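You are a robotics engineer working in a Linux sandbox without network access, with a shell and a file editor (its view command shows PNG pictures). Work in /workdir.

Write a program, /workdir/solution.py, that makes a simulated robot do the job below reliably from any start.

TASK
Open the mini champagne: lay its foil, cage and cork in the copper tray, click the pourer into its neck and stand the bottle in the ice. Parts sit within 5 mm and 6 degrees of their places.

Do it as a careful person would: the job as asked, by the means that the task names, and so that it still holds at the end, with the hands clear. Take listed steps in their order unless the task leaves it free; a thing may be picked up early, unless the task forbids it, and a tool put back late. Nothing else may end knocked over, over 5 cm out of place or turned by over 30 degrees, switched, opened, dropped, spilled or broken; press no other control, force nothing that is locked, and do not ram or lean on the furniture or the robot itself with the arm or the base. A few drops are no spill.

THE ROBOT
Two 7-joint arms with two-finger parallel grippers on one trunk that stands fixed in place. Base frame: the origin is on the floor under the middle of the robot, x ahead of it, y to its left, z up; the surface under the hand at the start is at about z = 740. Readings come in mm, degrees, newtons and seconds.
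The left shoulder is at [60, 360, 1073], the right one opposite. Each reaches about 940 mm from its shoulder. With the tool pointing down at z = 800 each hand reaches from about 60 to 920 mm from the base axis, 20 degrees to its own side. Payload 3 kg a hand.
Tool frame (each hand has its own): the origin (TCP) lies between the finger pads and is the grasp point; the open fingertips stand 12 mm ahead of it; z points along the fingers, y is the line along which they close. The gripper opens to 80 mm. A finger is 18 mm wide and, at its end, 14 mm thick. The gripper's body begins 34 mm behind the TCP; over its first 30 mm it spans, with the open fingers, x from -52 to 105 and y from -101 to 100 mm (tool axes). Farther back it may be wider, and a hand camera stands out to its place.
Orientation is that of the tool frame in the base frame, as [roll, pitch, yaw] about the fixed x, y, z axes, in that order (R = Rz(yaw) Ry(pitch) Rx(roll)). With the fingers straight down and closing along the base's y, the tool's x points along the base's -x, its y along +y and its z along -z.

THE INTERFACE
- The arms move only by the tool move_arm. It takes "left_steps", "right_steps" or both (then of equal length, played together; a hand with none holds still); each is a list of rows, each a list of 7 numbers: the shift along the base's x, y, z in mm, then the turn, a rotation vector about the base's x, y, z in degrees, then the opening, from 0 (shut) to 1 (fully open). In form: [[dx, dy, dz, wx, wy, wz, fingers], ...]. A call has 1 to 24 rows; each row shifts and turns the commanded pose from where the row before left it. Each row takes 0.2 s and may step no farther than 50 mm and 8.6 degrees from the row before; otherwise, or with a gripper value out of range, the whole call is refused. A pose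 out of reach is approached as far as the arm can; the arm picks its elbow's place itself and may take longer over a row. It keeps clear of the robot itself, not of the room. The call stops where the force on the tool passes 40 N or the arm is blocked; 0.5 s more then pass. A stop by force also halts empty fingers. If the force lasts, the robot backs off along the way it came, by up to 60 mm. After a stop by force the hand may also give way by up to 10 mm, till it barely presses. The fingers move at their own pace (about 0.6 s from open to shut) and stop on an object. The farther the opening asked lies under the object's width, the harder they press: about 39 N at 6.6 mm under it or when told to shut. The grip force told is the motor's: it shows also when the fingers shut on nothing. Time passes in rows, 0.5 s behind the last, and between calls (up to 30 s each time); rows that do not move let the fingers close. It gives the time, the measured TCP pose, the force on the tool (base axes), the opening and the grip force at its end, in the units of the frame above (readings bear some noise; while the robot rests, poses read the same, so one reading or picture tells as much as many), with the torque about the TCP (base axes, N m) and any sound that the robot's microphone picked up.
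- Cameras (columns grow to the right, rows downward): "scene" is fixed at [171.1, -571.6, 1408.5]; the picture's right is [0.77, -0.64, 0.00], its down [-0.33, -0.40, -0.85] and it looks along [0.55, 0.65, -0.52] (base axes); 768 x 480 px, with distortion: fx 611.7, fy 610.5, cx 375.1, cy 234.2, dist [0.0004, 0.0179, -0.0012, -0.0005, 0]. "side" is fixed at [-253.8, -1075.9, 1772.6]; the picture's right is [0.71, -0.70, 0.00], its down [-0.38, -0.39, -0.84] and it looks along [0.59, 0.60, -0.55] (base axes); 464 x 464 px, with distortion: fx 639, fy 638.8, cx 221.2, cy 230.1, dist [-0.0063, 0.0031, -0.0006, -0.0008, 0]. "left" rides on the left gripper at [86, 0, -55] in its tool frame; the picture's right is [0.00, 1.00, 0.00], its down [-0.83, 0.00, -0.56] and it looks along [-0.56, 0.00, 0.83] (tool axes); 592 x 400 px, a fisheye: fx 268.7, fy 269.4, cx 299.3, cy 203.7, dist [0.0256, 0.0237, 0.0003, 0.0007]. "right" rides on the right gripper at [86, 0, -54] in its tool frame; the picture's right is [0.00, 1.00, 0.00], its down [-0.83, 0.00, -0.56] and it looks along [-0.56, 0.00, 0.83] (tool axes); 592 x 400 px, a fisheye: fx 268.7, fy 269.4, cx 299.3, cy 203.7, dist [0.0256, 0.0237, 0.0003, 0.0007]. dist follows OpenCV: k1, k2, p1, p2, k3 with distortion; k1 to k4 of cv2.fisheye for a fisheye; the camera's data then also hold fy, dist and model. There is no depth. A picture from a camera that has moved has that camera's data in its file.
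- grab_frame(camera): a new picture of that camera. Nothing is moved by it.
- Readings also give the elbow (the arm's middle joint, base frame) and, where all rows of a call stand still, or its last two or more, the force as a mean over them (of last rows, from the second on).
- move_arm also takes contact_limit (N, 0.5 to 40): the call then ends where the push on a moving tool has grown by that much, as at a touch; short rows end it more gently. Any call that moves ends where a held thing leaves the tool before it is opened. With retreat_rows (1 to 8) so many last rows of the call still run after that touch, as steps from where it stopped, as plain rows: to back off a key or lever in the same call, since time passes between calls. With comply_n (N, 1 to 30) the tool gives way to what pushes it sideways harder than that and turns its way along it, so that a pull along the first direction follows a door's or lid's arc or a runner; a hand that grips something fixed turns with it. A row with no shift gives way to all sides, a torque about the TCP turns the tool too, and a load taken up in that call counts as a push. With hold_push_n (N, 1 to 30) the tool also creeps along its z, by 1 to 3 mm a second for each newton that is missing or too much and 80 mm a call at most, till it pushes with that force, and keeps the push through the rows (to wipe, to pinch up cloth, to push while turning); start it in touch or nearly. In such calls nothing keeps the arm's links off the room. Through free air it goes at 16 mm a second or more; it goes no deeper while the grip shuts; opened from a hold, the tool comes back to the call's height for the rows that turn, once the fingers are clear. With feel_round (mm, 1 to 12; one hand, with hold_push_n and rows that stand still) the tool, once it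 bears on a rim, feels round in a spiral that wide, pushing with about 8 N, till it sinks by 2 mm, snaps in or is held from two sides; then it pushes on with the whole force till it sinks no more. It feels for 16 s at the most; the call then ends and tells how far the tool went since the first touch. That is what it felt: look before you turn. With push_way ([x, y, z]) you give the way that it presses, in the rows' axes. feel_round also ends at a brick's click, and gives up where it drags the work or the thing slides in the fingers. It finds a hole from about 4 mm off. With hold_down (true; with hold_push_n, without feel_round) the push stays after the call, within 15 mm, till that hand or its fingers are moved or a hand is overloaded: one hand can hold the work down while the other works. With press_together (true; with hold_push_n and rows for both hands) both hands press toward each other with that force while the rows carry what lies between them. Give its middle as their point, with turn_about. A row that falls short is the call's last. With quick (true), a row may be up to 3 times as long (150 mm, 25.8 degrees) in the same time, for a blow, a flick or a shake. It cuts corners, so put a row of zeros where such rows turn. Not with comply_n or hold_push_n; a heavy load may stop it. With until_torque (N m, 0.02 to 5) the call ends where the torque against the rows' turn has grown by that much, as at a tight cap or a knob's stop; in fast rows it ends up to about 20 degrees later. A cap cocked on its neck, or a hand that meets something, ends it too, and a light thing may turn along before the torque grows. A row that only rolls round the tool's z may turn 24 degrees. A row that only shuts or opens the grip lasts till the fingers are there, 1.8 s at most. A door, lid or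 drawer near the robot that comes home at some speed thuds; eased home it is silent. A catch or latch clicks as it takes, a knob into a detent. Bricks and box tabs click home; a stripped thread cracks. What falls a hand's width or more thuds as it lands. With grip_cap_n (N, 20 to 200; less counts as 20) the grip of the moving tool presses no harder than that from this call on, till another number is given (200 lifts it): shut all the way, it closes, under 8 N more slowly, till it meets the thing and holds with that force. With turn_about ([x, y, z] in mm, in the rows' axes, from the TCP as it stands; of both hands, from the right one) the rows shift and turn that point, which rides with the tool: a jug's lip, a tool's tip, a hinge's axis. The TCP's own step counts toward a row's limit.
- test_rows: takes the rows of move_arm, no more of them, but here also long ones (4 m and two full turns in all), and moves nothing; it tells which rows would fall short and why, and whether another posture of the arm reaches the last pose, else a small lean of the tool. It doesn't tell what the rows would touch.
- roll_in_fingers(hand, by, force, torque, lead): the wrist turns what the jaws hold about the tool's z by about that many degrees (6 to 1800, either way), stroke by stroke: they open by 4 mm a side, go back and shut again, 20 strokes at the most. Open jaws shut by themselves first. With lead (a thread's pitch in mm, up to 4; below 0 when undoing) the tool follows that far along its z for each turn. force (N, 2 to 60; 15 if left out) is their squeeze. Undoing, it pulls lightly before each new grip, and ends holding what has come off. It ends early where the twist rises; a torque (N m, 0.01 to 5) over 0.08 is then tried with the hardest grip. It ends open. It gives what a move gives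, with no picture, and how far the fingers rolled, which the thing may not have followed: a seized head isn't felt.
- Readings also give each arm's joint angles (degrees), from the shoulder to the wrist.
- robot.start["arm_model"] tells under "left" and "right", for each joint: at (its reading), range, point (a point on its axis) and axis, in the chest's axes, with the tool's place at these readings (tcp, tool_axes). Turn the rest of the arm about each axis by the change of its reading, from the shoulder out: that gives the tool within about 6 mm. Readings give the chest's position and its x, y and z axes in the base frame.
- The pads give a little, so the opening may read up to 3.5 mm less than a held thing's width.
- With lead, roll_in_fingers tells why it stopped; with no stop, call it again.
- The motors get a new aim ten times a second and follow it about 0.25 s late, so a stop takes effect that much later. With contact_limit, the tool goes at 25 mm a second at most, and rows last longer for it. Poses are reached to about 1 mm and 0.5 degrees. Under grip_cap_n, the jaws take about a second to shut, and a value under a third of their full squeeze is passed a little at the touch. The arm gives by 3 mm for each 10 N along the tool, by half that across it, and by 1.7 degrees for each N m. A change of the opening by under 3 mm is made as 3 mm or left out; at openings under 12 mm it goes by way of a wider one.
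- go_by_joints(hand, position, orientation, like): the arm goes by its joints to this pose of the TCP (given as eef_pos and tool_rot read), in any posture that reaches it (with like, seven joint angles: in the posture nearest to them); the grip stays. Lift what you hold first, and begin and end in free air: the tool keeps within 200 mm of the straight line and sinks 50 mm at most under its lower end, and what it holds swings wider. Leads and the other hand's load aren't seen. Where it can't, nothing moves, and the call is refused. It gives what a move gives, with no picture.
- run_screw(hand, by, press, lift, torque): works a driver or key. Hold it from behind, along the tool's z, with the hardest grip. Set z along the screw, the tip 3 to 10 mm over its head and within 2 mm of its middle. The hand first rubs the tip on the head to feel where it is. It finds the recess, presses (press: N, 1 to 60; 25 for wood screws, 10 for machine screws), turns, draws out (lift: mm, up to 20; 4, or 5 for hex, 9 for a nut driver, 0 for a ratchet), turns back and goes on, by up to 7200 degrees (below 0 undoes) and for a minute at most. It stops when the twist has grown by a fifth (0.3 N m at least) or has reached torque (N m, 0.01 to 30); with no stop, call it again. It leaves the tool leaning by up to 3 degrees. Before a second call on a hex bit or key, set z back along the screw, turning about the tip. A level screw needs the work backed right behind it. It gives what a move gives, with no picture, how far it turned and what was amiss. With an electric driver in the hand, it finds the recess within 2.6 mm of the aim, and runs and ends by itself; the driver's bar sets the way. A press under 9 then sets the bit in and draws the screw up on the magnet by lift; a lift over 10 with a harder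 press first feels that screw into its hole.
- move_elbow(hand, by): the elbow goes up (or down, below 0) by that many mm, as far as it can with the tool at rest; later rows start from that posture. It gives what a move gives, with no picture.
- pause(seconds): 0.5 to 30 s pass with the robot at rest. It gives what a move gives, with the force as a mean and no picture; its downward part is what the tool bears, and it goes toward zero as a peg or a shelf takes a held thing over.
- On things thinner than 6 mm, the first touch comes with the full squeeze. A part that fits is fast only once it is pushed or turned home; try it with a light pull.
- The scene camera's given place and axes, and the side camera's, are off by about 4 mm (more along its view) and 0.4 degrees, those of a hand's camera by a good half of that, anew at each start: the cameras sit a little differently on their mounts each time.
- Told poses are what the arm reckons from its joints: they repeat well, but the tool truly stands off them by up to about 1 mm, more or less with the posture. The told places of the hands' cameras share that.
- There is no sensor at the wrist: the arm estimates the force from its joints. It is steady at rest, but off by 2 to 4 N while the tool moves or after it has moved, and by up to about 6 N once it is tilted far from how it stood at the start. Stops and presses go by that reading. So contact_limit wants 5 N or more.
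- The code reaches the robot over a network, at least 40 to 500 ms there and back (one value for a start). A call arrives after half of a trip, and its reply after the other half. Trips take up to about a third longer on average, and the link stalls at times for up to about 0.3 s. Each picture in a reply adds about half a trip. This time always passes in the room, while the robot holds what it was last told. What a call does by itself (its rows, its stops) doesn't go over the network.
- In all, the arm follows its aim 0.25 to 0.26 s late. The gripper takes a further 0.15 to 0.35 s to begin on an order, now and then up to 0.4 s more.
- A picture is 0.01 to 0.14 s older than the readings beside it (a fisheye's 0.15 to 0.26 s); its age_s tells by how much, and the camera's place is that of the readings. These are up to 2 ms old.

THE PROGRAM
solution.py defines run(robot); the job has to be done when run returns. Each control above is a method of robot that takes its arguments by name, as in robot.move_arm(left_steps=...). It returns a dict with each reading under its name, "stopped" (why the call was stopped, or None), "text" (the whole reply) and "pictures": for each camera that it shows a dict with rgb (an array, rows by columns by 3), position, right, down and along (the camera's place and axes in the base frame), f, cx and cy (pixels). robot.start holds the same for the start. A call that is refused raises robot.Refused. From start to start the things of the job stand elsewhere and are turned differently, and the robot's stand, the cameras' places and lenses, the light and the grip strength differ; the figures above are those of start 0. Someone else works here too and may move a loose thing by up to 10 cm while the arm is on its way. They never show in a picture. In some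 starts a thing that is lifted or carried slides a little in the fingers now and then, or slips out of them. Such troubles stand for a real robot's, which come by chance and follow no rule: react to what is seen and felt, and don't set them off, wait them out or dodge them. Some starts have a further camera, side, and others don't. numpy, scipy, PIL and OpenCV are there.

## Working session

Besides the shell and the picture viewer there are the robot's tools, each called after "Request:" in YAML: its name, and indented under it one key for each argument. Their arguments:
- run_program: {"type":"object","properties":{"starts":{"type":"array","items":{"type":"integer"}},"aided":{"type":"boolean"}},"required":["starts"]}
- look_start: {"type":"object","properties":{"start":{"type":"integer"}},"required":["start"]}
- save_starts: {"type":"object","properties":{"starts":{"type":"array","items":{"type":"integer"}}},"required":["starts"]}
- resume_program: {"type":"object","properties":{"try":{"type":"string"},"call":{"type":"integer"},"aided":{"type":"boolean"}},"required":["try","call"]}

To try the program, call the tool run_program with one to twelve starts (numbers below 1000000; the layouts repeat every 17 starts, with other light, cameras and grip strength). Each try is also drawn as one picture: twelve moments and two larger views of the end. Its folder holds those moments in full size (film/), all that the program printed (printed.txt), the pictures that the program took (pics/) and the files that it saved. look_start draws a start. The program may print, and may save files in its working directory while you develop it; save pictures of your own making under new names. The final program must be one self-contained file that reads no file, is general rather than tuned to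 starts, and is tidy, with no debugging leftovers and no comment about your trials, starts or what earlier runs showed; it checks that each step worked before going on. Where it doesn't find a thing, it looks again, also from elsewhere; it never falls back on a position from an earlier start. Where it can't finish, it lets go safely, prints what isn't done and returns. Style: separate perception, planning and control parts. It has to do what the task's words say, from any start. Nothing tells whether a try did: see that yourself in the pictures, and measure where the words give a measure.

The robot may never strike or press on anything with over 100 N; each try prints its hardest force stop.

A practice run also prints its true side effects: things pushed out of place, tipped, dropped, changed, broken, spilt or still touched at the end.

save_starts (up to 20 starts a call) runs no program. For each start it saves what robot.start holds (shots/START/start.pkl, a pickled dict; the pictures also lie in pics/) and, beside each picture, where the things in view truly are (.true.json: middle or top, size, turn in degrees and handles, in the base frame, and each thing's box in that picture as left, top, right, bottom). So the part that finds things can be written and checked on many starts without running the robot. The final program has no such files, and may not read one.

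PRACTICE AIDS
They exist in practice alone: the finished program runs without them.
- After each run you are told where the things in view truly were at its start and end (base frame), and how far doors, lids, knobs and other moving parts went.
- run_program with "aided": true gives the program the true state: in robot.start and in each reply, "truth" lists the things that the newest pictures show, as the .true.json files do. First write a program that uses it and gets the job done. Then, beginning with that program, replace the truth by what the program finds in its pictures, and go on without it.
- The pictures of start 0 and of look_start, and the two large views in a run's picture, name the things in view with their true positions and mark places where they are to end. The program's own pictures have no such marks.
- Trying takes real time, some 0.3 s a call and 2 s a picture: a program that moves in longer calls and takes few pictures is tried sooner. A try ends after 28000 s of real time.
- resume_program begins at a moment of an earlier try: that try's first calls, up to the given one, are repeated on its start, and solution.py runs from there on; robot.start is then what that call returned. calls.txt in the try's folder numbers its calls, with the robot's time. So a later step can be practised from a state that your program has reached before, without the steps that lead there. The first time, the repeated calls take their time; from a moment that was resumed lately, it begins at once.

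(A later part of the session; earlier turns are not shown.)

```bash
cd /workdir && sed -n 1,330p src/c_see.py
```

```text
# ======================================================================================
# Perception
# ======================================================================================

PAINTS = ('copper', 'cork', 'gold', 'foil', 'red', 'ice', 'glass', 'dark', 'light', 'busy', 'label', 'level')
METALS = ('copper', 'gold', 'foil')     # their brightness changes sharply at every crease
LENS_FIELD = 60.0       # half the angle of the lens's picture circle
RING = towards(np.arange(0.0, 360.0, 7.5))
HEADINGS = np.arange(0.0, 360.0, 10.0)
CELL = 10.0
AREA_X, AREA_Y = np.arange(150, 1100, CELL), np.arange(-700, 550, CELL)
AREA = lattice(AREA_X, AREA_Y, [TABLE])      # the part of the table's plane that the arms could reach


def ramp(value, zero, one):
    return np.clip((value - zero) / (one - zero), 0, 1)


def blurred(image, sigma):
    return cv2.GaussianBlur(image, (0, 0), sigma)


def sampled(image, pixels):
    return cv2.remap(image, pixels.astype(np.float32), None, cv2.INTER_LINEAR, borderMode=cv2.BORDER_REPLICATE)


def sort_colours(image):
    """How well each pixel of a white-balanced picture matches each paint."""
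    hue, saturation, value = cv2.split(cv2.cvtColor(blurred(image, 0.7), cv2.COLOR_RGB2HSV))

    def tint(middle, width, least):
        return ramp(np.abs(wrap(hue - middle)), 1.25 * width, 0.75 * width) * ramp(saturation, 0.6 * least, 1.2 * least)

    level = np.log(value + 0.02)
    dark = ramp(level, np.log(0.45), np.log(0.17))
    busy = ramp(blurred(np.abs(level - blurred(level, 2)), 4), 0.012, 0.035)
    label = tint(38, 16, 0.12) * ramp(saturation, 0.45, 0.35) * (1 - dark)
    cork = tint(28, 7, 0.32)
    gold = np.maximum(tint(44, 9, 0.3), 0.5 * cork)     # where gold mirrors copper it looks like cork
    foil = np.maximum(gold, tint(31, 11, 0.36))
    glass = np.maximum(tint(120, 45, 0.09), 0.7 * dark)
    return np.dstack([tint(11, 10, 0.24), cork, gold, foil, tint(356, 10, 0.45), tint(208, 18, 0.1) * (1 - dark), glass, dark,
                      ramp(level, np.log(0.35), np.log(0.9)), busy, label, level / 2]).astype(np.float32)


class View:
    """A picture from a hand's fisheye camera. `blockers` are the solids that may hide things in it."""

    def __init__(self, picture, mount_error=Pose(), blockers=()):
        axes = np.array([picture[key] for key in ('right', 'down', 'along')], float).T
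        self.pose = Pose(picture['position'], Rotation.from_matrix(axes).as_matrix()) @ mount_error
        self.eye = self.pose.at
        self.focal = np.array([picture['f'], picture['fy']])
        self.centre = np.array([picture['cx'], picture['cy']])
        self.angles = np.linspace(0, np.pi, 1000)
        self.spans = self.angles * np.polyval([*picture['dist'][3::-1], 1], np.minimum(self.angles, 1.3) ** 2)
        image = np.asarray(picture['rgb'], np.float32) / 255
        self.size = np.array(image.shape[1::-1])
        middling = image[::4, ::4][np.abs(image[::4, ::4].mean(-1) - 0.55) < 0.33]
        self.image = image / np.median(middling / middling.mean(-1, keepdims=True), axis=0)
        self.paints = sort_colours(self.image)
        # One ray for each block of 4 x 4 pixels, and how far the camera sees along it.
        blocks = (np.dstack(np.meshgrid(*[np.arange(1.5, n + 1, 4) for n in self.size], indexing='ij')) - self.centre) / self.focal
        angle = np.interp(np.linalg.norm(blocks, axis=-1, keepdims=True), self.spans, self.angles)
        self.rays = np.dstack([unit(blocks) * np.sin(angle), np.cos(angle)]) @ self.pose.axes.T
        self.sight = np.where(np.degrees(angle[..., 0]) < LENS_FIELD, np.inf, 0)
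        self.sight = self.behind(blockers).sight

    def behind(self, solids, blank=False):
        """This view with more solids in the way; with `blank`, their pixels show nothing at any distance."""
        view = copy(self)
        view.sight = self.sight.copy()
        for solid in solids:
            way, size = solid.pose.at - self.eye, np.linalg.norm(solid.half) + solid.pad
            aimed = (self.rays @ way > np.sqrt(max(way @ way - size * size, 0))) | (way @ way < size * size)
            entry = solid.entry(self.eye, self.rays[aimed])
            view.sight[aimed] = np.minimum(view.sight[aimed], np.where(blank & np.isfinite(entry), 0, entry))
        return view

    def project(self, points):
        local = self.pose.local(points)
        off = np.hypot(local[..., 0], local[..., 1]) + 1e-9
        span = np.interp(np.arctan2(off, local[..., 2]), self.angles, self.spans)
        return local[..., :2] * (span / off)[..., None] * self.focal + self.centre

    def index(self, pixels):
        return np.moveaxis(np.clip(np.rint(pixels), 0, self.size - 1).astype(int), -1, 0)

    def shows(self, points, pixels):
        u, v = self.index(pixels)
        inside = (np.minimum(u, v) > 2) & (u < self.size[0] - 3) & (v < self.size[1] - 3)
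        return inside & (np.linalg.norm(points - self.eye, axis=-1) < self.sight[u // 4, v // 4])

    def paint(self, pixels, paints):
        u, v = self.index(pixels)
        return self.paints[v, u, paints]

    def read(self, points, paints):
        """The match with the paints at these points (zero if hidden), and which points are in sight."""
        pixels = self.project(points)
        shown = self.shows(points, pixels)
        return self.paint(pixels, paints) * shown, shown


class Appearance:
    """What a thing looks like.

    `probes` gives points that should show their paint (marked 1) and points that should not (0);
    `outline` gives points on its edges, with the edge's direction, the outward direction and the paint.
    """

    def match(self, poses, views):
        """From 0 to 1: how well the views show the thing at each of these poses."""
        sums = np.zeros((2, len(poses), 2))
        for view in views:
            points, paints, wanted = self.probes(poses, view.eye)
            sums += np.array(view.read(points, paints)) @ np.stack([wanted / wanted.sum(), (1 - wanted) / (1 - wanted).sum()], 1)
        inside, outside = (sums[0] / np.maximum(sums[1], (0.5, 0.2))).T
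        return inside - outside

    def share_shown(self, pose, view):
        points, paints, wanted = self.probes(pose[None], view.eye)
        return view.read(points, paints)[1][0, wanted > 0].mean()

    def search(self, poses, views, step, swing=0.0):
        """The best matching pose near any of the given ones, and its match."""
        poses = poses[np.argsort(-self.match(poses, views))[:12]]
        moves = lattice((0, -1, 1), (0, -1, 1), (0, -1, 1) if swing else (0,))
        for scale in (0.6, 0.4, 0.25, 0.15):
            pivots = poses.place(self.pivot[None])
            near = Pose(pivots + moves * (step, step, 0) * scale, about(UP, moves[:, 2] * swing * scale))
            near = near @ poses[:, None].shifted(-pivots)
            values = self.match(near.flat(), views).reshape(len(poses), -1)
            poses = near[np.arange(len(poses)), values.argmax(1)]
        return poses[values.max(1).argmax()], values.max()

    def fit(self, pose, views, spread, frame=np.eye(3), blurs=(5, 2.5, 1.2, 0.8)):
        """The pose whose outline lies on the edges in the views, and the share of it that found an edge.

        `spread` tells how far the pose may be off, in shifts along and turns about the axes of `frame`.
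        """
        pivot = pose.place(self.pivot[None])[0]
        stiffness, change = np.asarray(spread, float) ** -2, np.zeros(6)

        def posed(by):
            return Pose(pivot + by[..., :3] @ frame.T, turn(by[..., 3:] @ frame.T)) @ pose.shifted(-pivot)

        for blur in blurs:
            offsets = np.arange(-3 * blur - 4, 3 * blur + 4.1, 0.5)
            variants = posed(change + np.vstack([np.zeros(6), 0.1 * np.eye(6)]))
            slopes, strength, extent = map(np.concatenate, zip(*[self.edges(variants, view, offsets, blur) for view in views]))
            step = np.zeros(6)
            for _ in range(12):
                weights = strength * np.exp(-0.5 * ((offsets - (slopes @ step)[:, None]) / blur) ** 2)
                mass = weights.sum(1)
                trust, aim = extent * mass / (mass + 0.6), weights @ offsets / (mass + 1e-9)
                pull = slopes.T * trust / (blur * blur * max(len(mass) / 60, 1))
                step = np.linalg.solve(pull @ slopes + np.diag(stiffness), pull @ aim - stiffness * change)
            change += step
        return posed(change), extent @ (mass > 0.3) / max(extent.sum(), 15)

    def edges(self, variants, view, offsets, blur):
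        """For each outline point: how the variants move it, the edge strength across it, and how little its edge is foreshortened."""
        points, along, outward, paints = self.outline(variants[0], view.eye)
        places = variants[0].place(points)
        pixels = view.project(places)
        shown = view.shows(places, pixels)
        if not shown.any():
            return np.zeros((0, 6)), np.zeros((0, len(offsets))), np.zeros(0)
        points, along, outward, paints, pixels = (a[shown] for a in (points, along, outward, paints, pixels))
        ahead, aside = (view.project(variants[0].place(points + 0.2 * way)) - pixels for way in (along, outward))
        across = unit(ahead)[:, ::-1] * (1, -1)
        across *= np.sign(np.sum(across * aside, 1, keepdims=True))
        slopes = np.sum((view.project(variants[1:].place(points)) - pixels) * across, -1).T / 0.1
        profile = pixels[:, None] + offsets[:, None] * across[:, None]
        contrast = np.linalg.norm(gaussian_filter1d(sampled(view.image, profile), max(1.4, blur / 1.5), axis=1, order=1), axis=2)
        inner, outer = (view.paint(profile + side * across[:, None], paints[:, None]) for side in (-2.2, 2.2))
        strength = contrast * ramp(np.where(paints[:, None] == PAINTS.index('level'), np.abs(inner - outer), inner - outer), 0.05, 0.45)
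        extent = np.linalg.norm(ahead, axis=1) * np.linalg.norm(places[shown] - view.eye, axis=1) / (0.2 * view.focal[0])
        return slopes, (strength / (strength.max(1, keepdims=True) + 0.005)) ** 2, np.minimum(extent, 1)


def spread_over(weights, count):
    """Flat indices of so many cells of a grid, spread over it as the weights say."""
    rows = np.cumsum(weights.sum(1) + 1e-9)
    rows = np.searchsorted(rows / rows[-1], (np.arange(count) + 0.5) / count)
    columns = np.cumsum(weights[rows] + 1e-9, axis=1)
    shares = (np.arange(1, count + 1) * 0.618) % 1
    return rows * weights.shape[1] + np.argmax(columns > shares[:, None] * columns[:, -1:], axis=1)


class RoundAppearance(Appearance):
    """A turned shape."""
    INSIDE, OUTSIDE = 48, 30

    def __init__(self, shape):
        self.shape, self.pivot = shape, UP * shape.length / 2
        self.paints = np.array([PAINTS.index(paint) if paint else -1 for paint in shape.paints])

    def paint_at(self, heights):
        return self.paints[np.searchsorted(self.shape.heights, heights) - 1]

    def solid_at(self, points, margin=0.0):
        radii = np.interp(points[..., 2], self.shape.heights, self.shape.radii, 0, 0)
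        return (self.paint_at(points[..., 2]) >= 0) & (level_distance(points, 0) < radii - margin)

    @cache
    def marks_from(self, slant, distance):
        """Points on the shape and just beside it, with their paints, as seen from this far off its axis."""
        cell, reach = max(1.0, self.shape.length / 80), self.shape.length / 2 + self.shape.radius
        grid = [np.arange(-half, half, cell) for half in (1.2 * reach, 1.5 * self.shape.radius + 6, reach)]
        points = lattice(*grid).reshape(*map(len, grid), 3)[:, :, ::-1]
        points[..., :2] *= 1 - points[..., 2:] / distance
        points = points @ about(EY, slant).T + self.pivot
        solid = self.solid_at(points)
        covered = solid.any(-1)
        beyond, nearest = distance_transform_edt(~covered, return_indices=True)
        depth = solid.argmax(-1)[tuple(nearest)]
        marks = np.take_along_axis(points, depth[..., None, None], 2)[:, :, 0]
        heights = marks[tuple(nearest)][..., 2]
        paints = self.paint_at(heights)
        # Shiny surfaces, and glass most of all, show their own colour only where they face the camera.
        facing = 1 / np.hypot(1, np.hypot(*np.gradient(blurred(depth.astype(float), 1))))
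        telling = facing * np.where(np.isin(paints, [PAINTS.index('glass'), PAINTS.index('dark')]), 0.4, 1)
        zones = ((telling * (distance_transform_edt(covered) * cell > 2.5), self.INSIDE),
                 (np.abs(beyond * cell - 4.5) < cell, self.OUTSIDE))
        chosen = np.concatenate([spread_over(weights * (heights > 0), count) for weights, count in zones])
        return marks.reshape(-1, 3)[chosen], paints.ravel()[chosen]

    def probes(self, poses, eye):
        sight = eye - poses.place(self.pivot[None])[:, 0]
        side = unit(np.cross(poses.z, sight))
        facing = Pose(poses.at, np.stack([np.cross(side, poses.z), side, poses.z], -1))
        slants = 10 * np.rint(angle_between(poses.z, unit(sight)) / 10)
        lengths = np.clip(np.rint(2 * np.linalg.norm(sight, axis=1) / self.shape.length) / 2, 1, 3)
        kinds, kind = np.unique(np.stack([slants, lengths * self.shape.length], 1), axis=0, return_inverse=True)
        marks, paints = map(np.array, zip(*[self.marks_from(*each) for each in kinds]))
        return facing.place(marks[kind]), paints[kind], np.repeat([1.0, 0.0], (self.INSIDE, self.OUTSIDE))

    def outline(self, pose, eye):
        eye, shape = pose.local(eye), self.shape
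        heights = np.concatenate([[0], shape.heights, [shape.length]])
        radii = np.concatenate([[0], shape.radii, [0]])
        paints = np.concatenate([self.paints[:1], self.paints[:-1], self.paints[-2:-1]])
        out, up = unit(np.stack([np.diff(heights), -np.diff(radii)], 1)).T
        limit = (out * radii[:-1] + up * (heights[:-1] - eye[2]))
        facing = np.outer(out, RING @ eye) > limit[:, None]
        edges = []
        for i in np.flatnonzero(paints >= 0):
            ends = [(radii[j], heights[j]) for j in (i, i + 1)]
            slant = np.subtract(*ends[::-1])
            if abs(limit[i]) < out[i] * np.hypot(*eye[:2]):
                spread = np.degrees(np.arccos(limit[i] / (out[i] * np.hypot(*eye[:2]))))
                count = int(np.linalg.norm(slant) // 2) + 1
                for way in towards(bearing(eye) + np.array([-spread, spread])):
                    for radius, height in ends[0] + np.outer((np.arange(count) + 0.5) / count, slant):
                        edges.append((way * radius + UP * height, unit(way * slant[0] + UP * slant[1]), way * out[i] + UP * up[i], paints[i]))
            for (radius, height), other, sign in zip(ends, (i - 1, i + 1), (-1, 1)):
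                if radius:
                    away, border = unit(sign * slant), ~facing[other] | (paints[other] != paints[i])
                    creased = sign > 0 and out[i] * up[other] - up[i] * out[other] > 0.22 and PAINTS[paints[i]] in METALS
                    for k in np.flatnonzero(facing[i] & (border | creased))[::2 if radius < 16 else 1]:
                        paint = paints[i] if border[k] else PAINTS.index('level')
                        edges.append((RING[k] * radius + UP * height, np.cross(UP, RING[k]), RING[k] * away[0] + UP * away[1], paint))
        points, along, outward, paints = map(np.array, zip(*edges))
        sights = points + unit(eye - points) * np.linspace(2, 1.2 * shape.length, 40)[:, None, None]
        keep = ~self.solid_at(sights, 0.3).any(0)
        # At its rim, glass mirrors what is behind it, and so looks slimmer than it is.
        points[(paints == PAINTS.index('glass')) & (level_distance(points, 0) > 22) & (points[:, 2] > 3), :2] *= 0.92
        return points[keep], along[keep], outward[keep], paints[keep]


def edge(start, end, outward, paint, spacing):
    """Rows of point, direction, outward direction and paint along a straight edge."""
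    start, end = np.array(start, float), np.array(end, float)
    count = max(int(np.linalg.norm(end - start) / spacing), 1)
    return [(start + (end - start) * (i + 0.5) / count, unit(end - start), np.array(outward, float), PAINTS.index(paint))
            for i in range(count)]


class EdgedAppearance(Appearance):
    """A thing whose edges are the same from wherever it is seen."""

    def __init__(self, edges, pivot, margin, extra=()):
        self.edges_, self.pivot = tuple(map(np.array, zip(*edges))), np.array(pivot, float)
        self.marks = [(point + side * margin * outward, paint, side < 0)
                      for point, _, outward, paint in edges[::3] for side in (-1, 1)] + list(extra)

    def probes(self, poses, eye):
        points, paints, wanted = map(np.array, zip(*self.marks))
        return poses.place(points), paints, 1.0 * wanted

    def outline(self, pose, eye):
        return self.edges_


def pad_appearance(mount):
    """The dark pads of the fully open fingers, in the tool's frame."""
    edges = []
    for side in (1, -1):
        for start, end, outward in (((8.8, 42, 9.9), (8.8, 48.6, 9.9), UP), ((8.8, 49.6, 8.9), (8.8, 49.6, -3.6), EY),
                                    ((6.8, 48.6, -5.2), (-7.8, 48.6, -5.2), EY), ((-8.8, 47.6, -5.2), (-8.8, 41.5, -5.2), -UP)):
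            edges += edge(*np.array([start, end, outward]) * (1, side, 1), 'dark', 0.8)
    return EdgedAppearance(edges, mount, 1.0)


def calibrate_camera(picture, tool):
    """How a hand's camera sits off its told place, from where it sees the hand's own pads."""
    view = View(picture)
    pads = pad_appearance(tool.local(view.eye))
    guesses = tool @ Pose(lattice(*[np.arange(-10.0, 10.1)] * 3))
    points, _, outward, _ = pads.edges_
    inner, outer = (sampled(view.image, view.project(guesses.place(points + side * outward))).mean(-1) + 0.02 for side in (-0.9, 0.9))
    best = ramp(np.log(outer / inner), 0.05, 0.4).sum(1).argmax()
    seen, _ = pads.fit(guesses[best], [view], (3, 3, 3, 0.2, 0.2, 0.2), tool.axes, (2, 1.2, 0.8))
    return view.pose.inverse() @ tool @ seen.inverse() @ view.pose


class TrayAppearance(Appearance):
    """The tray's rim and the bucket's lip: of each, the outer and the inner side's section (outward, up)."""
    pivot = np.array([TRAY.bucket_x, 0, 0])
    rim = [(-2.4, 2), (0.2, 17.5), (0.1, 20.3)], [(-3, 19.5), (-7.8, 4.5)]
    lip = [(62.8, 96.4)], [(59.4, 96)]

    def __init__(self):
        corners = np.repeat(np.array([(1, 1), (-1, 1), (-1, -1), (1, -1)]) * (TRAY.half - TRAY.corner), 4, axis=0)
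        angles = (np.arange(4)[:, None] * 90 + np.arange(0, 91, 30)).ravel()
        track = [(*corner, 0, angle) for corner, angle in zip(corners, angles)]
        for a, b, angle in zip(corners[3::4], np.roll(corners, -4, 0)[::4], angles[3::4]):
            track += [(*point, 0, angle) for point in np.linspace(a, b, int(np.linalg.norm(b - a) / 7))[1:-1]]
```

```bash
cd /workdir && sed -n 330,630p src/c_see.py
```

```text
            track += [(*point, 0, angle) for point in np.linspace(a, b, int(np.linalg.norm(b - a) / 7))[1:-1]]
        self.normals = towards(np.array(track)[:, 3])
        self.track = np.array(track)[:, :3] + TRAY.corner * self.normals
        marks = {('ice', 1): self.pivot + 46 * RING[::4] + 88 * UP, ('ice', 0): self.pivot + 74 * RING[::6] + 96 * UP,
                 ('dark', 1): lattice((30, 70, 110), (-52, 0, 52), (TRAY.floor,)),
                 ('copper', 1): (self.track - 2 * self.normals + 12 * UP)[::4],
                 ('dark', 0): (self.track + 20 * self.normals)[1::8], ('copper', 0): (self.track + 12 * self.normals + 9 * UP)[::8]}
        self.marks = [(point, PAINTS.index(paint), wanted) for (paint, wanted), points in marks.items() for point in points]

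    probes = EdgedAppearance.probes

    def outline(self, pose, eye):
        eye, edges = pose.local(eye), []
        bucket = drum(59, 0, TRAY.bucket_top, x=TRAY.bucket_x)
        for track, normals, widening, sections in ((self.track, self.normals, np.sign(self.normals.round(3)), self.rim),
                                                   (self.pivot, RING, RING, self.lip)):
            for section, sign in zip(map(np.array, sections), (1, -1)):
                points = track + section[:, :1, None] * widening + section[:, 1:, None] * UP
                lean = sign * np.sum((points - eye) * normals, -1) / (eye[2] - points[..., 2])
                points = points[lean.argmax(0), np.arange(len(normals))]
                hidden = bucket.entry(eye, unit(points - eye)) < np.linalg.norm(points - eye, axis=1)
                keep = ~hidden if sections is self.rim else lean[0] > -0.2
                edges.append((points[keep], np.cross(UP, normals)[keep], sign * normals[keep], np.zeros(keep.sum(), int)))
        return tuple(map(np.concatenate, zip(*edges)))

    def guesses(self, views):
        ice = sum(view.read(AREA[:, None] + 46 * RING[::4] + 88 * UP, PAINTS.index('ice'))[0].sum(1) for view in views)
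        return (Pose(AREA[np.argsort(-ice)[:30], None], about(UP, HEADINGS)) @ Pose(-self.pivot)).flat()


def leaflet_appearance():
    """The leaflet's light, printed face against the table; the origin is under its lower edge."""
    half, slope = LEAFLET.half_width, LEAFLET.slope
    edges = edge((-half, 0, 3), (half, 0, 3), -slope, 'light', 7)
    for side in (-half, half):
        edges += edge((side, 0, 3), side * EX + 3 * UP + 150 * slope, np.sign(side) * EX, 'light', 7)
    face = [(x * EX + up * slope, PAINTS.index('busy'), 1) for x, up in lattice(np.linspace(-170, 170, 6), (50, 130, 210))]
    return EdgedAppearance(edges, (0, 0, 0), 11, face)


@cache
def appearance_of(shape):
    return TrayAppearance() if shape is TRAY else leaflet_appearance() if shape is LEAFLET else RoundAppearance(shape)


def plain_surface(view, seeds):
    """For each point of AREA: 1 if the view shows the plain surface that the seeds lie on, -1 if not, 0 if hidden."""
    level = np.log(blurred(view.image, 1.2) + 0.02)
    plain = (np.hypot(*np.gradient(level.mean(2))) < 0.02) & (np.ptp(level, axis=2) < 0.16)
    _, patches = cv2.connectedComponents(cv2.erode(plain.astype(np.uint8), np.ones((3, 3))), connectivity=4)
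    points = np.vstack([seeds, AREA])
    pixels = view.project(points)
    shown, (u, v) = view.shows(points, pixels), view.index(pixels)
    patch, level = patches[v, u] * shown, level[v, u].mean(-1)
    sown = np.flatnonzero(patch[:len(seeds)])
    if len(sown) < 8:
        return np.zeros(len(AREA))
    unusual = np.abs(level - np.median(level[sown]))
    same = np.isin(patch, patch[sown][unusual[sown] < 0.15]) & (unusual < 0.45)
    return np.where(same, 1, -1 * shown)[len(seeds):]


def label_evidence(pose, view):
    """For each degree round the bottle: above zero where the view shows the label, below where it shows glass."""
    normals = towards(np.arange(360.0))
    points = pose.place((BOTTLE.radius * normals[:, None] + np.outer(LABEL_HEIGHTS, UP)).reshape(-1, 3))
    label, shown = (a.reshape(360, -1) for a in view.read(points, PAINTS.index('label')))
    eye = pose.local(view.eye)
    facing = normals @ unit(eye * (1, 1, 0)) - BOTTLE.radius / np.hypot(*eye[:2])
    face_on = 0.05 * ramp(facing, 0.25, 0.6) + ramp(facing, 0.6, 0.9) ** 2
    side_on = ramp(angle_between(unit(eye - UP * np.mean(LABEL_HEIGHTS)), UP), 22, 45)
    return face_on * side_on * ramp(np.linalg.norm(eye), 120, 300) * np.mean(2 * label - shown, 1)


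def wire_match(view, poses, points, along):
    """For each pose: how many of the points lie on a thin grey line that runs `along`."""
    places = poses.place(points)
    pixels = view.project(places)
    across = unit(view.project(poses.place(points + 0.5 * along)) - pixels)[..., ::-1] * (1, -1)
    red, _, blue = cv2.split(np.log(blurred(view.image, 0.7) + 0.05))
    cues = np.dstack([blue, -0.5 * blue, blue - red])       # lighter, darker or greyer than what is behind it
    on, left, right = (sampled(cues, pixels + side * across) for side in (0, -2.5, 2.5))
    ridge = np.maximum(on - np.maximum(left, right), 0).max(-1)
    return np.sum(np.tanh(ridge / 0.14) * view.shows(places, pixels), 1)


def cage_twist(pose, view):
    """By how much a cage in the fingers is turned about its axis from this pose. Its two rings tell where its legs are to be sought."""
    around, crown, twists = np.cross(UP, RING), Pose(34.5 * UP), np.arange(-40.0, 40.1)
    ways = np.stack([unit(np.cross(pose.z, view.eye - pose.at)), pose.z])
    poses = pose.shifted(lattice(np.arange(-2, 2.1, 0.25), np.arange(-12, 5, 0.4)) @ ways)
    pose = poses[wire_match(view, poses, 10.5 * RING + crown.at, around).argmax()]
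    view = view.behind([drum(14, 24, 35).moved(pose)])
    poses = pose @ crown @ Pose(axes=turn(lattice(*[np.arange(-12, 12.1, 0.75)] * 2, [0]))) @ crown.inverse()
    pose = poses[wire_match(view, poses, 15.2 * RING + 0.7 * UP, around).argmax()]
    legs = 15.2 * towards(np.arange(45.0, 360, 90))[:, None] + np.outer(np.linspace(3, 29, 20), UP)
    matches = wire_match(view, pose @ Pose(axes=about(UP, twists)), legs.reshape(-1, 3), UP)
    return twists[np.argmax(gaussian_filter1d(matches, 1) - 0.2 * np.abs(twists))]


def resting_poses(shape, middles, ground):
    """The ways in which a loose part may rest with its middle over these points: a stack for each way."""
    lying = about(UP, HEADINGS[::2]) @ about(EY, 90)
    return [shape.resting(middles[:, None], axes, ground[:, None]).flat() for axes in (np.eye(3)[None], HEAD_DOWN[None], lying)]


class Scene:
    """What is known of the things and of the table."""
    FOUND = 0.45    # the least match at which a thing counts as seen

    def __init__(self):
        self.poses = {}     # of the things that stand by themselves
        self.bases = {FOIL: BOTTLE, CAGE: BOTTLE, CORK: BOTTLE, POURER: STAND}
        self.sightings = {}
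        self.label = np.zeros(360)
        self.bare = np.zeros(len(AREA))

    def whole(self, thing):
        return self.bases.get(thing, thing)

    def pose(self, thing):
        base = self.whole(thing)
        return self.poses[base] @ Pose(UP * SEATS.get((thing, base), 0))

    def shape(self, thing):
        return dressed(thing, tuple(part for part, base in self.bases.items() if base is thing))

    def solids(self, *without):
        things = [t for t in (*self.poses, *self.bases) if self.whole(t) in self.poses and not {t, self.whole(t)} & {*without}]
        return [solid.moved(self.pose(thing)) for thing in things for solid in thing.solids]

    def put(self, thing, pose):
        """Notes that a thing has come to stand somewhere else."""
        self.take(thing)
        self.poses[thing] = pose

    def take(self, thing):
        self.label *= 0.1 if thing is BOTTLE else 1
        self.sightings.pop(self.whole(thing), None)
        self.bases.pop(thing, None)
        self.poses.pop(thing, None)

    def seat(self, part, base):
        self.take(part)
        self.bases[part] = base

    def settled(self, shape, pose):
        """The pose at which a thing comes to rest that is let go at this one."""
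        if shape in (TRAY, LEAFLET, STAND):
            return Pose((*pose.at[:2], TABLE), about(UP, pose.yaw))
        tilt, tilts = angle_between(pose.z, UP), np.array((0, 180, *shape.tilts))
        rest = tilts[np.argmin(np.abs(tilts - tilt) + 15 * (tilts % 180 == 0))]
        centre = shape.middle(pose) if rest % 180 else pose.at + pose.z * shape.length * (rest > 0)
        return shape.resting(centre, about(unit(np.cross(UP, pose.z)), rest - tilt) @ pose.axes, self.ground(centre[None])[0])

    def misplacement(self, thing):
        """How far the farther end of a thing is from its place. The tray is measured in the same views, so that their errors cancel."""
        tray, ends = self.poses[TRAY], np.outer((0, thing.length), UP)
        views = [view for view in self.sightings.get(thing, []) if self.in_sight(TRAY, view)]
        if views:
            tray = self.refine(TRAY, tray, self.past_others(TRAY, views))[0]
        offsets = tray.local(self.pose(thing).place(ends)) - IN_TRAY[thing].place(ends)
        return np.linalg.norm(offsets * (1, 1, 0.3), axis=1).max()

    def label_is_clear(self):
        """Whether an edge of the label has been seen squarely, so that the bottle's turn is well known."""
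        beside = np.arange(4, 14)
        return max(min(self.label[edge - side * beside].mean(), -self.label[edge + side * beside].mean())
                   for edge, side in zip(LABEL_EDGES, (-1, 1))) > 0.2

    def ground(self, points):
        """The height of what a part would rest on at these points."""
        local = self.poses[TRAY].local(points)
        in_tray = np.all(np.abs(local[:, :2]) < TRAY.half, axis=1)
        off = level_distance(local, (TRAY.bucket_x, 0, 0))
        return TABLE + np.select([off < TRAY.well_radius - 8, off < TRAY.bucket_radius - 8, in_tray], [TRAY.well_floor, TRAY.ice, TRAY.floor])

    def table(self):
        """Where in AREA the table is known to be, as a grid."""
        table = binary_closing(self.bare.reshape(len(AREA_X), -1) > 0)
        shadowed = TRAY.solids[1].moved(self.poses[TRAY]).distance(AREA) < 60
        return table | (binary_fill_holes(table) & shadowed.reshape(table.shape))

    def room(self, without):
        """For each point of AREA: how far it is from the table's edge and from anything else on the table."""
        room = distance_transform_edt(self.table()).ravel() * CELL
        for solid in self.solids(without):
            room = np.minimum(room, solid.distance(AREA + 10 * UP))
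        return room

    def clutter_distance(self):
        """For each point of AREA: how far it is from whatever stands behind the bare part of the table."""
        table = self.table()
        return distance_transform_edt(table | ~np.maximum.accumulate(table, axis=0)).ravel() * CELL

    def map_table(self, view):
        tray = appearance_of(TRAY)
        seeds = self.poses[TRAY].place(tray.track + 30 * tray.normals)
        self.bare += plain_surface(view.behind(self.solids()), seeds)
        for thing, pose in self.poses.items():
            footprint = np.min([solid.distance(pose.local(AREA)) for solid in thing.solids], axis=0)
            self.bare[footprint < 18] = 1

    def share_shown(self, thing, view, step=np.zeros(3)):
        """How much of a thing the view shows, or would show after the camera has made this step."""
        return appearance_of(self.shape(thing)).share_shown(self.poses[thing].shifted(-step), view)

    def past_others(self, thing, views):
        return [view.behind(self.solids(thing)) for view in views]

    def in_sight(self, thing, view):
        return self.share_shown(thing, *self.past_others(thing, [view])) > 0.5

    def refine(self, thing, pose, views):
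        if thing in (TRAY, LEAFLET):
            spread = (4, 4, 0.7, 0.1, 0.1, 2)
        elif thing in (BOTTLE, STAND):
            spread = (4, 4, 0.7, 0.4, 0.4, 0.001)
        else:
            spread = (4, 4, 0.7, 0.5, 0.5, 0.001) if abs(pose.z[2]) > 0.7 else (4, 4, 0.7, 0.001, 8, 8)
        frame = np.eye(3) if abs(pose.z[2]) > 0.7 else about(UP, bearing(pose.z))
        return appearance_of(self.shape(thing)).fit(pose, views, spread, frame)

    def search_near(self, thing, views):
        """The pose close to its known one at which a thing best matches the views, and that match."""
        known = self.settled(thing, self.poses[thing])
        swing = 4 if thing in (TRAY, LEAFLET) else 20 if abs(known.z[2]) < 0.7 else 0
        return appearance_of(self.shape(thing)).search(known.shifted(lattice(*[(0, -5, 5, -10, 10)] * 2, [0])), views, 5, swing)

    def confirm(self, thing, view):
        """Measures a thing at about its known place. False if it is not there."""
        known, clear = self.settled(thing, self.poses[thing]), self.past_others(thing, [view])
        pose, match = self.search_near(thing, clear)
        if match < self.FOUND:
            return False
        pose, _ = self.refine(thing, pose, clear)
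        earlier = self.sightings.get(thing, [])[-2:] if pose.near(known, 5, 12) else []
        if earlier:
            pose, _ = self.refine(thing, known, self.past_others(thing, earlier) + clear)
        self.note(thing, pose, earlier + [view])
        return True

    def note(self, thing, pose, views):
        known = self.poses.get(thing)
        moved = known is None or not pose.near(known, 12, 6)
        if thing is TRAY and known is not None and moved:
            for other in [t for t in IN_TRAY if t in self.poses and self.ground(self.poses[t].at[None])[0] > TABLE]:
                self.put(other, pose @ known.inverse() @ self.poses[other])
        if thing is BOTTLE:
            fresh = self.past_others(thing, views if moved else views[-1:])
            self.label = self.label * (0.02 if moved else 1) + sum(label_evidence(pose, view) for view in fresh)
            stripe = ramp(np.abs(wrap(np.arange(360) - np.mean(LABEL_EDGES))) - np.ptp(LABEL_EDGES) / 2, 2, -2)
            score = np.array([self.label @ np.roll(stripe, shift) for shift in range(360)])
            best = towards(np.arange(360.0)[score > score.max() - 0.002 * np.ptp(score) - 1e-9])
            shift = int(np.rint(bearing(best.sum(0))))
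            pose, self.label = pose @ Pose(axes=about(UP, shift)), np.roll(self.label, -shift)
        else:
            pose = self.settled(thing, pose)
        self.poses[thing], self.sightings[thing] = pose, views

    def guesses(self, thing, views):
        """Poses from which to search for a thing: a stack for each way that it may rest, with the turn to try round them."""
        if thing is TRAY:
            return [(appearance_of(TRAY).guesses(views), 10)]
        if thing is LEAFLET:
            around = AREA[::2][np.abs(level_distance(AREA[::2], self.poses[TRAY].at) - 205) < 125]
            around = around[np.rint(around[:, 0] / CELL) % 2 == 0]
            facing = bearing(around - self.poses[TRAY].at)[:, None] - 90 + np.arange(-60, 61, 8)
            return [(Pose(around[:, None], about(UP, facing)).flat(), 8)]
        if thing not in SMALL:
            return [(Pose(AREA), 0)]
        on_table = distance_transform_edt(~binary_fill_holes(self.table())).ravel() * CELL < 60
        middles = (AREA[on_table, None] + lattice(*[(0, CELL / 2)] * 2, [0])).reshape(-1, 3)
        ground = self.ground(middles)
        probes = middles[:, None] + (ground[:, None] - TABLE + np.array([14, 30]))[..., None] * UP
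        likely = np.argsort(-sum(view.read(probes, PAINTS.index(thing.paints[-1]))[0].max(1) for view in views))[:600]
        return list(zip(resting_poses(thing, middles[likely], ground[likely]), (0, 0, 20)))

    def find(self, thing, views):
        """Looks for a thing anywhere in the views. False if it is not seen; a small one has to be seen from two places."""
        appearance = appearance_of(self.shape(thing))
        clear = self.past_others(thing, [view.behind(self.solids(thing, TRAY), blank=True) for view in views])
        rough = [(*appearance.search(guesses, clear, 22 if thing is LEAFLET else CELL, swing), 0.0)
                 for guesses, swing in self.guesses(thing, clear)]
        if thing in SMALL and thing in self.poses:
            rough.append((*self.search_near(thing, clear), 0.25))
        found = []
        for pose, _, credit in [way for way in rough if way[1] > self.FOUND]:
            pose, support = self.refine(thing, pose, clear)
            match = appearance.match(pose[None], clear)[0]
            witnesses = sum(appearance.match(pose[None], [view])[0] > self.FOUND for view in clear)
            if support > 0.4 and (thing not in SMALL or (witnesses > 1 and support > 0.5 and match > 0.6)):
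                found.append((support + match + credit, pose))
        if found:
            self.note(thing, max(found, key=lambda way: way[0])[1], views)
        return bool(found)
```

```bash
cd /workdir && sed -n 1,350p src/d_plan.py
```

```text
# ======================================================================================
# Planning
# ======================================================================================

LEAST_GAP = 2.5         # between the hand and anything that it is not to touch
ROOMY_GAP = 14.0        # more room than this gains nothing
SWING_GAP = 30.0        # while the arm swings by its joints
WRIST_BERTH = 113.0     # the robot keeps a wrist's centre this far from the balls that cover the other arm
FAR = 35.0              # distances are not worked out beyond this
SLIDE = 20.0            # a load may slide down in the fingers by this much, and then touches early
HOVER = SLIDE + 5       # so it is carried at least this high
ROW_SHIFT, ROW_TURN = 35.0, 7.0
TRAY_SHIFT, TRAY_TURN = 42.0, 23.0      # by which the tray may be slid; it then still counts as in its place
SPINS = Pose(axes=about(UP, HEADINGS))

# No camera watches the room beside the robot, so the arms stay out of it. There is least room on
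# the left, where the elbow is therefore carried inside its shoulder.
SIDES = [box((160, 375, 1360), (1500, 1500, 2500)), box((140, 425, 900), (400, 1500, 1360)),
         box((-900, 525, 0), (1500, 1500, 2500)), box((-900, -1500, 0), (1500, -780, 2500))]
ELBOW_SWING = {'left': 0.4, 'right': 0.0}     # sine of its angle off the vertical


class NoWay(Exception):
    """No motion was found that is in reach and clear of everything."""


class Arm:
    """Kinematics of one arm, for stacks of joint angles."""

    def __init__(self, start, side):
        model = start['arm_model'][side]
        chest = Pose(start['chest position'], np.array(start['chest axes']).T)
        self.side = side
        self.zero = np.array(model['at'])
        self.low, self.high = np.array(model['range']).T
        self.points = chest.place(np.array(model['point']))
        self.axes = unit(np.array(model['axis']) @ chest.axes.T)
        self.tool = chest @ Pose(model['tcp'], Rotation.from_matrix(np.array(model['tool_axes']).T).as_matrix())
        self.shoulder = self.points[0]
        self.column = drum(122, TABLE, self.shoulder[2] + 70).moved(Pose(self.shoulder * (1, 1, 0)))
        self.inward = -np.sign(self.shoulder[1])
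        self.cross = np.cross(np.eye(3), self.axes[:, None])
        self.swing = ELBOW_SWING[side]
        self.shunned = []   # postures at which the arm was stopped, or to which it would not go

    def forward(self, joints):
        """The tool's pose, and a point and the axis of each joint."""
        angle = np.radians(joints - self.zero)[..., None, None]
        spins = np.eye(3) + np.sin(angle) * self.cross + (1 - np.cos(angle)) * (self.cross @ self.cross)
        shifts = self.points - (spins @ self.points[..., None])[..., 0]
        rot, at = np.eye(3), np.zeros(3)
        points, axes = [], []
        for i in range(7):
            at, rot = at + (rot @ shifts[..., i, :, None])[..., 0], rot @ spins[..., i, :, :]
            points.append(at + rot @ self.points[i])
            axes.append(rot @ self.axes[i])
        return Pose(at, rot) @ self.tool, np.stack(points, -2), np.stack(axes, -2)

    def approach(self, joints, goal, rounds, swing=None):
        """Joint angles that put the tool at `goal`, and by how far they miss it."""
        for _ in range(rounds):
            tool, points, axes = self.forward(joints)
            miss = np.concatenate([goal.at - tool.at, 3.5 * turn_of(goal.axes @ np.swapaxes(tool.axes, -1, -2))], -1)
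            slopes = np.concatenate([np.cross(axes, tool.at[..., None, :] - points), 200 * axes], -1)
            inverse = slopes @ np.linalg.inv(np.swapaxes(slopes, -1, -2) @ slopes + 30 * np.eye(6))
            step = (inverse @ miss[..., None])[..., 0]
            if swing is not None:
                elbow, wrist = points[..., 3, :] - self.shoulder, unit(points[..., 5, :] - self.shoulder)
                inward = self.inward * unit(np.cross(UP, wrist))
                pull = np.sum(np.cross(axes, elbow[..., None, :]) * inward[..., None, :], -1) * (np.arange(7) < 3)
                pull = pull - (inverse @ (np.swapaxes(slopes, -1, -2) @ pull[..., None]))[..., 0]
                lack = swing * np.linalg.norm(np.cross(elbow, wrist), axis=-1) - np.sum(elbow * inward, -1)
                step = step + pull * (lack / (np.sum(pull * pull, -1) + 5000))[..., None]
            step = np.degrees(step)
            joints = joints + step * 20 / np.maximum(np.abs(step).max(-1, keepdims=True), 20)
            joints = np.clip(joints, self.low, self.high)
        return joints, np.linalg.norm(miss, axis=-1)

    def near(self, joints, goal):
        """The posture for a goal that is nearest to the given one, with the elbow in its usual place."""
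        return self.approach(self.approach(joints, goal, 22, self.swing)[0], goal, 4)[0]

    def solve(self, goals):
        """A natural posture for each goal, and its strain (infinite if out of reach)."""
        joints = np.tile([70 * self.swing, 35, -70 * self.swing, 100, 0, 60, 0], (len(goals), 1))
        now = self.forward(joints[0])[0]
        swing = wrap(bearing(goals.at - 200 * goals.z - self.shoulder) - bearing(now.at - self.shoulder))
        joints[:, 0] += swing * self.axes[0, 2]
        now, _, axes = self.forward(joints)
        middle = (self.low[6] + self.high[6]) / 2
        roll = np.sum(turn_of(goals.axes @ np.swapaxes(now.axes, -1, -2)) * axes[:, 6], -1)
        joints[:, 6] = middle + 0.8 * wrap(roll - middle)
        joints, miss = self.approach(self.near(joints, goals), goals, 1)
        return joints, np.where(miss < 1, self.strain(joints), np.inf)

    def track(self, joints, path):
        """The postures that rows along `path` lead to, and the worst strain among them."""
        postures, worst = [], 0.0
        for goal in path:
            reached, miss = self.approach(joints, goal, 4)
            worst = max(worst, self.strain(reached))
            if miss > 1.5 or np.abs(reached - joints).max() > 25 or worst == np.inf:
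                return None, np.inf
            postures.append(joints := reached)
        return np.array(postures), worst

    def strain(self, joints):
        """Zero for an easy posture; grows near the joints' ends, at full stretch and near shunned postures."""
        low, high = self.low.copy(), self.high.copy()
        low[3], high[5] = 28.0, 150.0
        room = np.minimum(joints - low, high - joints)
        doubt = sum(2 * ramp(np.abs(joints - posture).max(-1), 30, 5) for posture in self.shunned)
        return np.where(room.min(-1) < 7, np.inf, np.sum(np.maximum(1 - room / 28, 0) ** 2, -1) + doubt)

    def links(self, joints):
        """Balls that cover the arm from the elbow to the wrist: centres and radii."""
        tool, points, axes = self.forward(joints)
        elbow, wrist, along, across = points[..., 3, :], points[..., 5, :], axes[..., 4, :], axes[..., 5, :]
        back = along * np.sign(np.sum(along * (elbow - wrist), -1, keepdims=True))
        balls = [(elbow + 58 * axes[..., 3, :], 60), (elbow - 58 * axes[..., 3, :], 60),
                 (points[..., 2, :] * 0.8 + self.shoulder * 0.2, 65), (wrist + 300 * back, 65), (wrist + 215 * back, 62),
                 (wrist + 150 * back - 70 * across, 45), (wrist + 80 * back - 80 * across, 45),
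                 (wrist - 70 * across, 60), (wrist, 58), (tool.at - 215 * tool.z, 52)]
        return np.stack([centre for centre, _ in balls], -2), np.array([radius for _, radius in balls], float)

    def solids(self, joints, width):
        balls = [ball(*pair) for pair in zip(*self.links(joints))]
        return hand_solids(self.forward(joints)[0], width) + balls + [self.column]


def clearance(solids, tools, skin, floor=TABLE - 1.5):
    """The least distance from the solids and the table to points that ride with each of the tool poses."""
    points = tools.place(skin)
    low, high = points.min(1), points.max(1)
    least = np.minimum(low[:, 2] - floor, FAR)
    for solid in solids:
        bottom, top = solid.bounds()
        near = (np.maximum(low - top, bottom - high).max(1) < least) & (least > 0)
        if near.any():
            least[near] = np.minimum(least[near], solid.distance(points[near]).min(1))
    return least


BODY_SKIN = np.concatenate([solid.skin(9 if solid.bounds()[1][2] > -60 else 15) for solid in HAND_BODY])
BODY_SKIN = BODY_SKIN[np.min([solid.distance(BODY_SKIN) for solid in HAND_BODY], axis=0) > -0.5]
FINGER_ROOM = 5.0       # fingers need less room than the rest: they work next to things


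@cache
def finger_skin(width):
    return np.concatenate([solid.skin(9) for solid in fingers(width)])


def hand_gap(solids, tools, width):
    """How much room the hand has at each of these poses."""
    if len(tools) > 200:
        return np.concatenate([hand_gap(solids, tools[i:i + 200], width) for i in range(0, len(tools), 200)])
    finger_gap = clearance(solids, tools, finger_skin(width))
    return np.minimum(clearance(solids, tools, BODY_SKIN), finger_gap + FINGER_ROOM * (finger_gap >= LEAST_GAP))


def crowding(gap):
    return np.where(gap < LEAST_GAP, np.inf, 2 * np.maximum(1 - gap / ROOMY_GAP, 0) ** 2)


def sweep(a, b, long_way=False, shift=ROW_SHIFT, angle=ROW_TURN):
    """Poses from a to b that turn about the vertical and tilt about the closing line."""
    spin = wrap(bearing(b.axes[:, 1]) - bearing(a.axes[:, 1]))
    spin -= 360 * np.sign(spin) * long_way
    rest = turn_of((about(UP, spin) @ a.axes).T @ b.axes)
    rows = max(np.linalg.norm(b.at - a.at) / shift, (abs(spin) + np.linalg.norm(rest)) / angle)
    if rows < 1e-4:
        return []
    share = np.linspace(0, 1, int(np.ceil(rows)) + 1)[1:]
    return list(Pose(a.at + np.outer(share, b.at - a.at), about(UP, share * spin) @ a.axes @ turn(np.outer(share, rest))))


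def at_least(pose, height):
    return pose.shifted(UP * max(height - pose.at[2], 0))


def backed(tool, by):
    return tool.shifted(-by * tool.z)


@dataclass(frozen=True)
class Grip:
    """How a thing is taken and carried."""
    spots: tuple        # height on its axis and offset of the TCP towards the hand, the best first
    opening: float
    squeezes: tuple     # the next is used when the fingers have slid off
    lift: float         # how far it is raised before it is carried off
    standoff: float = 50.0
    tilts: tuple = tuple(np.arange(-180, 180, 7.5))
    spin_costs: tuple = (0.0,) * len(HEADINGS)      # for each of SPINS about the thing's axis
    light: bool = False     # the thing is squeezed only to loosen it, and is then carried in a light grip

    @cache
    def holds(self, shape):
        """The poses that the thing may have in the tool's frame, and the cost of each."""
        poses, costs = [], []
        for rank, (height, offset) in enumerate(self.spots):
            for tilt in self.tilts:
                grasp = Pose((-offset * np.sign(tilt), 0, height), hand_frame(0, tilt))[None]
                pads = grasp.place(finger_skin(width_across(shape, height)))[0]
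                fits = np.min(level_distance(pads, 0) - np.interp(pads[:, 2], shape.heights, shape.radii, 0, 0)) > -1
                gap = clearance(shape.solids, grasp, BODY_SKIN, -np.inf)[0]
                if fits and gap > LEAST_GAP and (20 < abs(tilt) < 160 or not offset):
                    poses.append(grasp.inverse())
                    costs.append(0.1 * rank + crowding(2 * gap) / 4)
        return join(poses), np.array(costs)


def width_across(shape, height):
    return 2 * shape.radius_at(height + np.linspace(-7, 7, 8)).max()


def fits_between(width, reading):
    """Whether fingers with this reading may be holding something of this width."""
    return -4.5 < reading - width < 2.5


GENTLE, FIRM = (20, 26, 32, 200), (200,)
OFF_THE_WIRES = tuple(np.interp(np.abs(HEADINGS % 90 - 45), (5, 15, 25, 35), (8, 3, 0.2, 0)))     # a wire digs into a pad and sticks
GRIPS = {FOIL: Grip(((33, 0), (28, 0)), 54, GENTLE, 64, light=True),
         CAGE: Grip(((29, 0), (29, 4)), 47, FIRM, 56, spin_costs=OFF_THE_WIRES),
         CORK: Grip(((32, 0), (32, 4), (28, 0), (2, 0), (2, 9), (-3, 0)), 42, FIRM, 42),
         POURER: Grip(((38, 0), (28, 3)), 43, FIRM, 46),
         BOTTLE: Grip(((166, 0),), 54, FIRM, HOVER, standoff=70)}
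BODY_GRIP = Grip(((83, 1),), FULL_OPENING, FIRM, HOVER, standoff=75, tilts=(-90,))
WALL_GRIP = Grip(((80, 46),), 52, FIRM, 0, standoff=110, tilts=(-30, -15, 0, 15, 30))     # across the bucket's wall and the ice


@dataclass
class Load:
    """A thing in the hand."""
    shape: Round
    held: Pose      # in the tool's frame
    grip: Grip
    base: Round = None      # what it was taken off

    def gap(self, solids, tools):
        heights = np.linspace(0, self.shape.length, 3 + int(self.shape.length // 12))
        rings = np.concatenate([RING[::5] * self.shape.radius_at(h) + UP * h for h in heights])
        sunk = join([tools, tools.shifted(-SLIDE / 2 * UP)])
        return clearance(solids, sunk, self.held.place(rings), floor=TABLE - ROOMY_GAP)

    def solids(self, tool):
        return [solid.moved(tool @ self.held) for solid in self.shape.solids]

    def slid(self, width):
        """The load as it must have slid along its axis for the fingers to be this far apart."""
        gripped = self.held.inverse().at[2]
        fitting = [h for h in (gripped, *np.arange(self.shape.length)) if fits_between(width_across(self.shape, h), width)]
        height = min(fitting, key=lambda h: abs(h - gripped), default=gripped)
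        return replace(self, held=self.held @ Pose(UP * (gripped - height)))


@dataclass(eq=False)
class Goal:
    """The poses at which a thing may be put, in the frame of the thing `anchor` (or of the robot)."""
    places: Pose
    costs: np.ndarray   # for each place, and for each of SPINS by which the thing is turned off it
    rise: float         # from how far above it the thing is lowered
    anchor: object = None
    leans: tuple = ()   # ways in which it may be let go leaning: angles across and along the closing line


@dataclass
class Transfer:
    """How a thing is taken for the way to a goal."""
    load: Load
    goal: Goal
    pick: Pose
    posture: np.ndarray     # of the arm as it waits and looks before the pick
    cost: float


def travel(first, last):
    """The cost of going from one posture to another; a wrist that has to flip over makes it dear."""
    return np.sum(((last - first) / (300, 300, 300, 300, 150, 300, 280)) ** 2, -1)


def leant(tools, shape, places, lean):
    """Tool poses that tip a standing thing over the edge of its lower end."""
    along = unit(tools.axes[..., 1] * (1, 1, 0))
    way = unit(lean[0] * np.cross(along, UP) + lean[1] * along)
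    end = 0 if places.flat().z[0, 2] > 0 else -1
    pivot = places.at + places.z * shape.heights[end] + shape.radii[end] * way
    return Pose(pivot, turn(np.cross(UP, way) * np.hypot(*lean))) @ tools.shifted(-pivot)


class Planner:
    """Finds motions for one arm among the given solids."""

    def __init__(self, arm, solids, frames=None):
        self.arm, self.solids, self.frames = arm, solids + [arm.column], frames or {}

    def places(self, goal):
        return self.frames.get(goal.anchor, Pose()) @ goal.places

    def arm_gap(self, postures):
        centres, radii = self.arm.links(postures)
        gaps = [centres[..., 2] - TABLE] + [solid.distance(centres) for solid in self.solids]
        wrist_gaps = [solid.distance(centres[..., -2, :]) - WRIST_BERTH for solid in self.solids if solid.pad]
        return np.min([(np.min(gaps, axis=0) - radii).min(-1), *wrist_gaps], axis=0)

    def outreach(self, postures):
        """How deep the arm reaches into the room at the robot's sides."""
        centres, radii = self.arm.links(postures)
        return np.max([radii - side.distance(centres) for side in SIDES], axis=(0, -1))

    def rate(self, tools, width):
        """The cost of each tool pose, and a posture for it."""
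        cost, postures = np.full(len(tools), np.inf), np.zeros((len(tools), 7))
        free = np.linalg.norm(backed(tools, 207).at - self.arm.shoulder, axis=1) < 820
        if free.any():
            cost[free] = crowding(hand_gap(self.solids, tools[free], width))
        free = np.isfinite(cost)
        if free.any():
            postures[free], strain = self.arm.solve(tools[free])
            cost[free] += strain + crowding(self.arm_gap(postures[free]) / 2)
            cost[free] += crowding(LEAST_GAP - self.outreach(postures[free]) / 4)
        return cost, postures

    def follow(self, joints, path, width, load=None, spare=0.0):
        """The cost of a path from this posture, and the posture at its end."""
        if not path:
            return 0.0, joints
        postures, cost = self.arm.track(joints, path)
        if postures is None:
            return np.inf, None
        tools = join(path)
        gap = min(hand_gap(self.solids, tools, width).min(), self.arm_gap(postures).min() / 2)
        if load:
            gap = min(gap, load.gap(self.solids, tools).min())
        if self.outreach(postures).max() > max(self.outreach(joints), 0):
            return np.inf, None
        return cost + crowding(gap - spare), postures[-1]

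    def route(self, joints, start, goal, width, load=None):
        """The lowest good way through the air: its cost, its poses and the posture at its end."""
        best = np.inf, None, None
        spin = wrap(bearing(goal.axes[:, 1]) - bearing(start.axes[:, 1]))
        low, high = sorted((start.at[2], goal.at[2]))
        for long_way in (False, True)[:1 + (abs(spin) > 50)]:
            for height in (low, (low + high) / 2, high, high + 40, high + 100, high + 170):
                a, b = at_least(start, height), at_least(goal, height)
                path = sweep(start, a) + sweep(a, b, long_way) + sweep(b, goal)
                cost, posture = self.follow(joints, path, width, load, spare=1.5)
```

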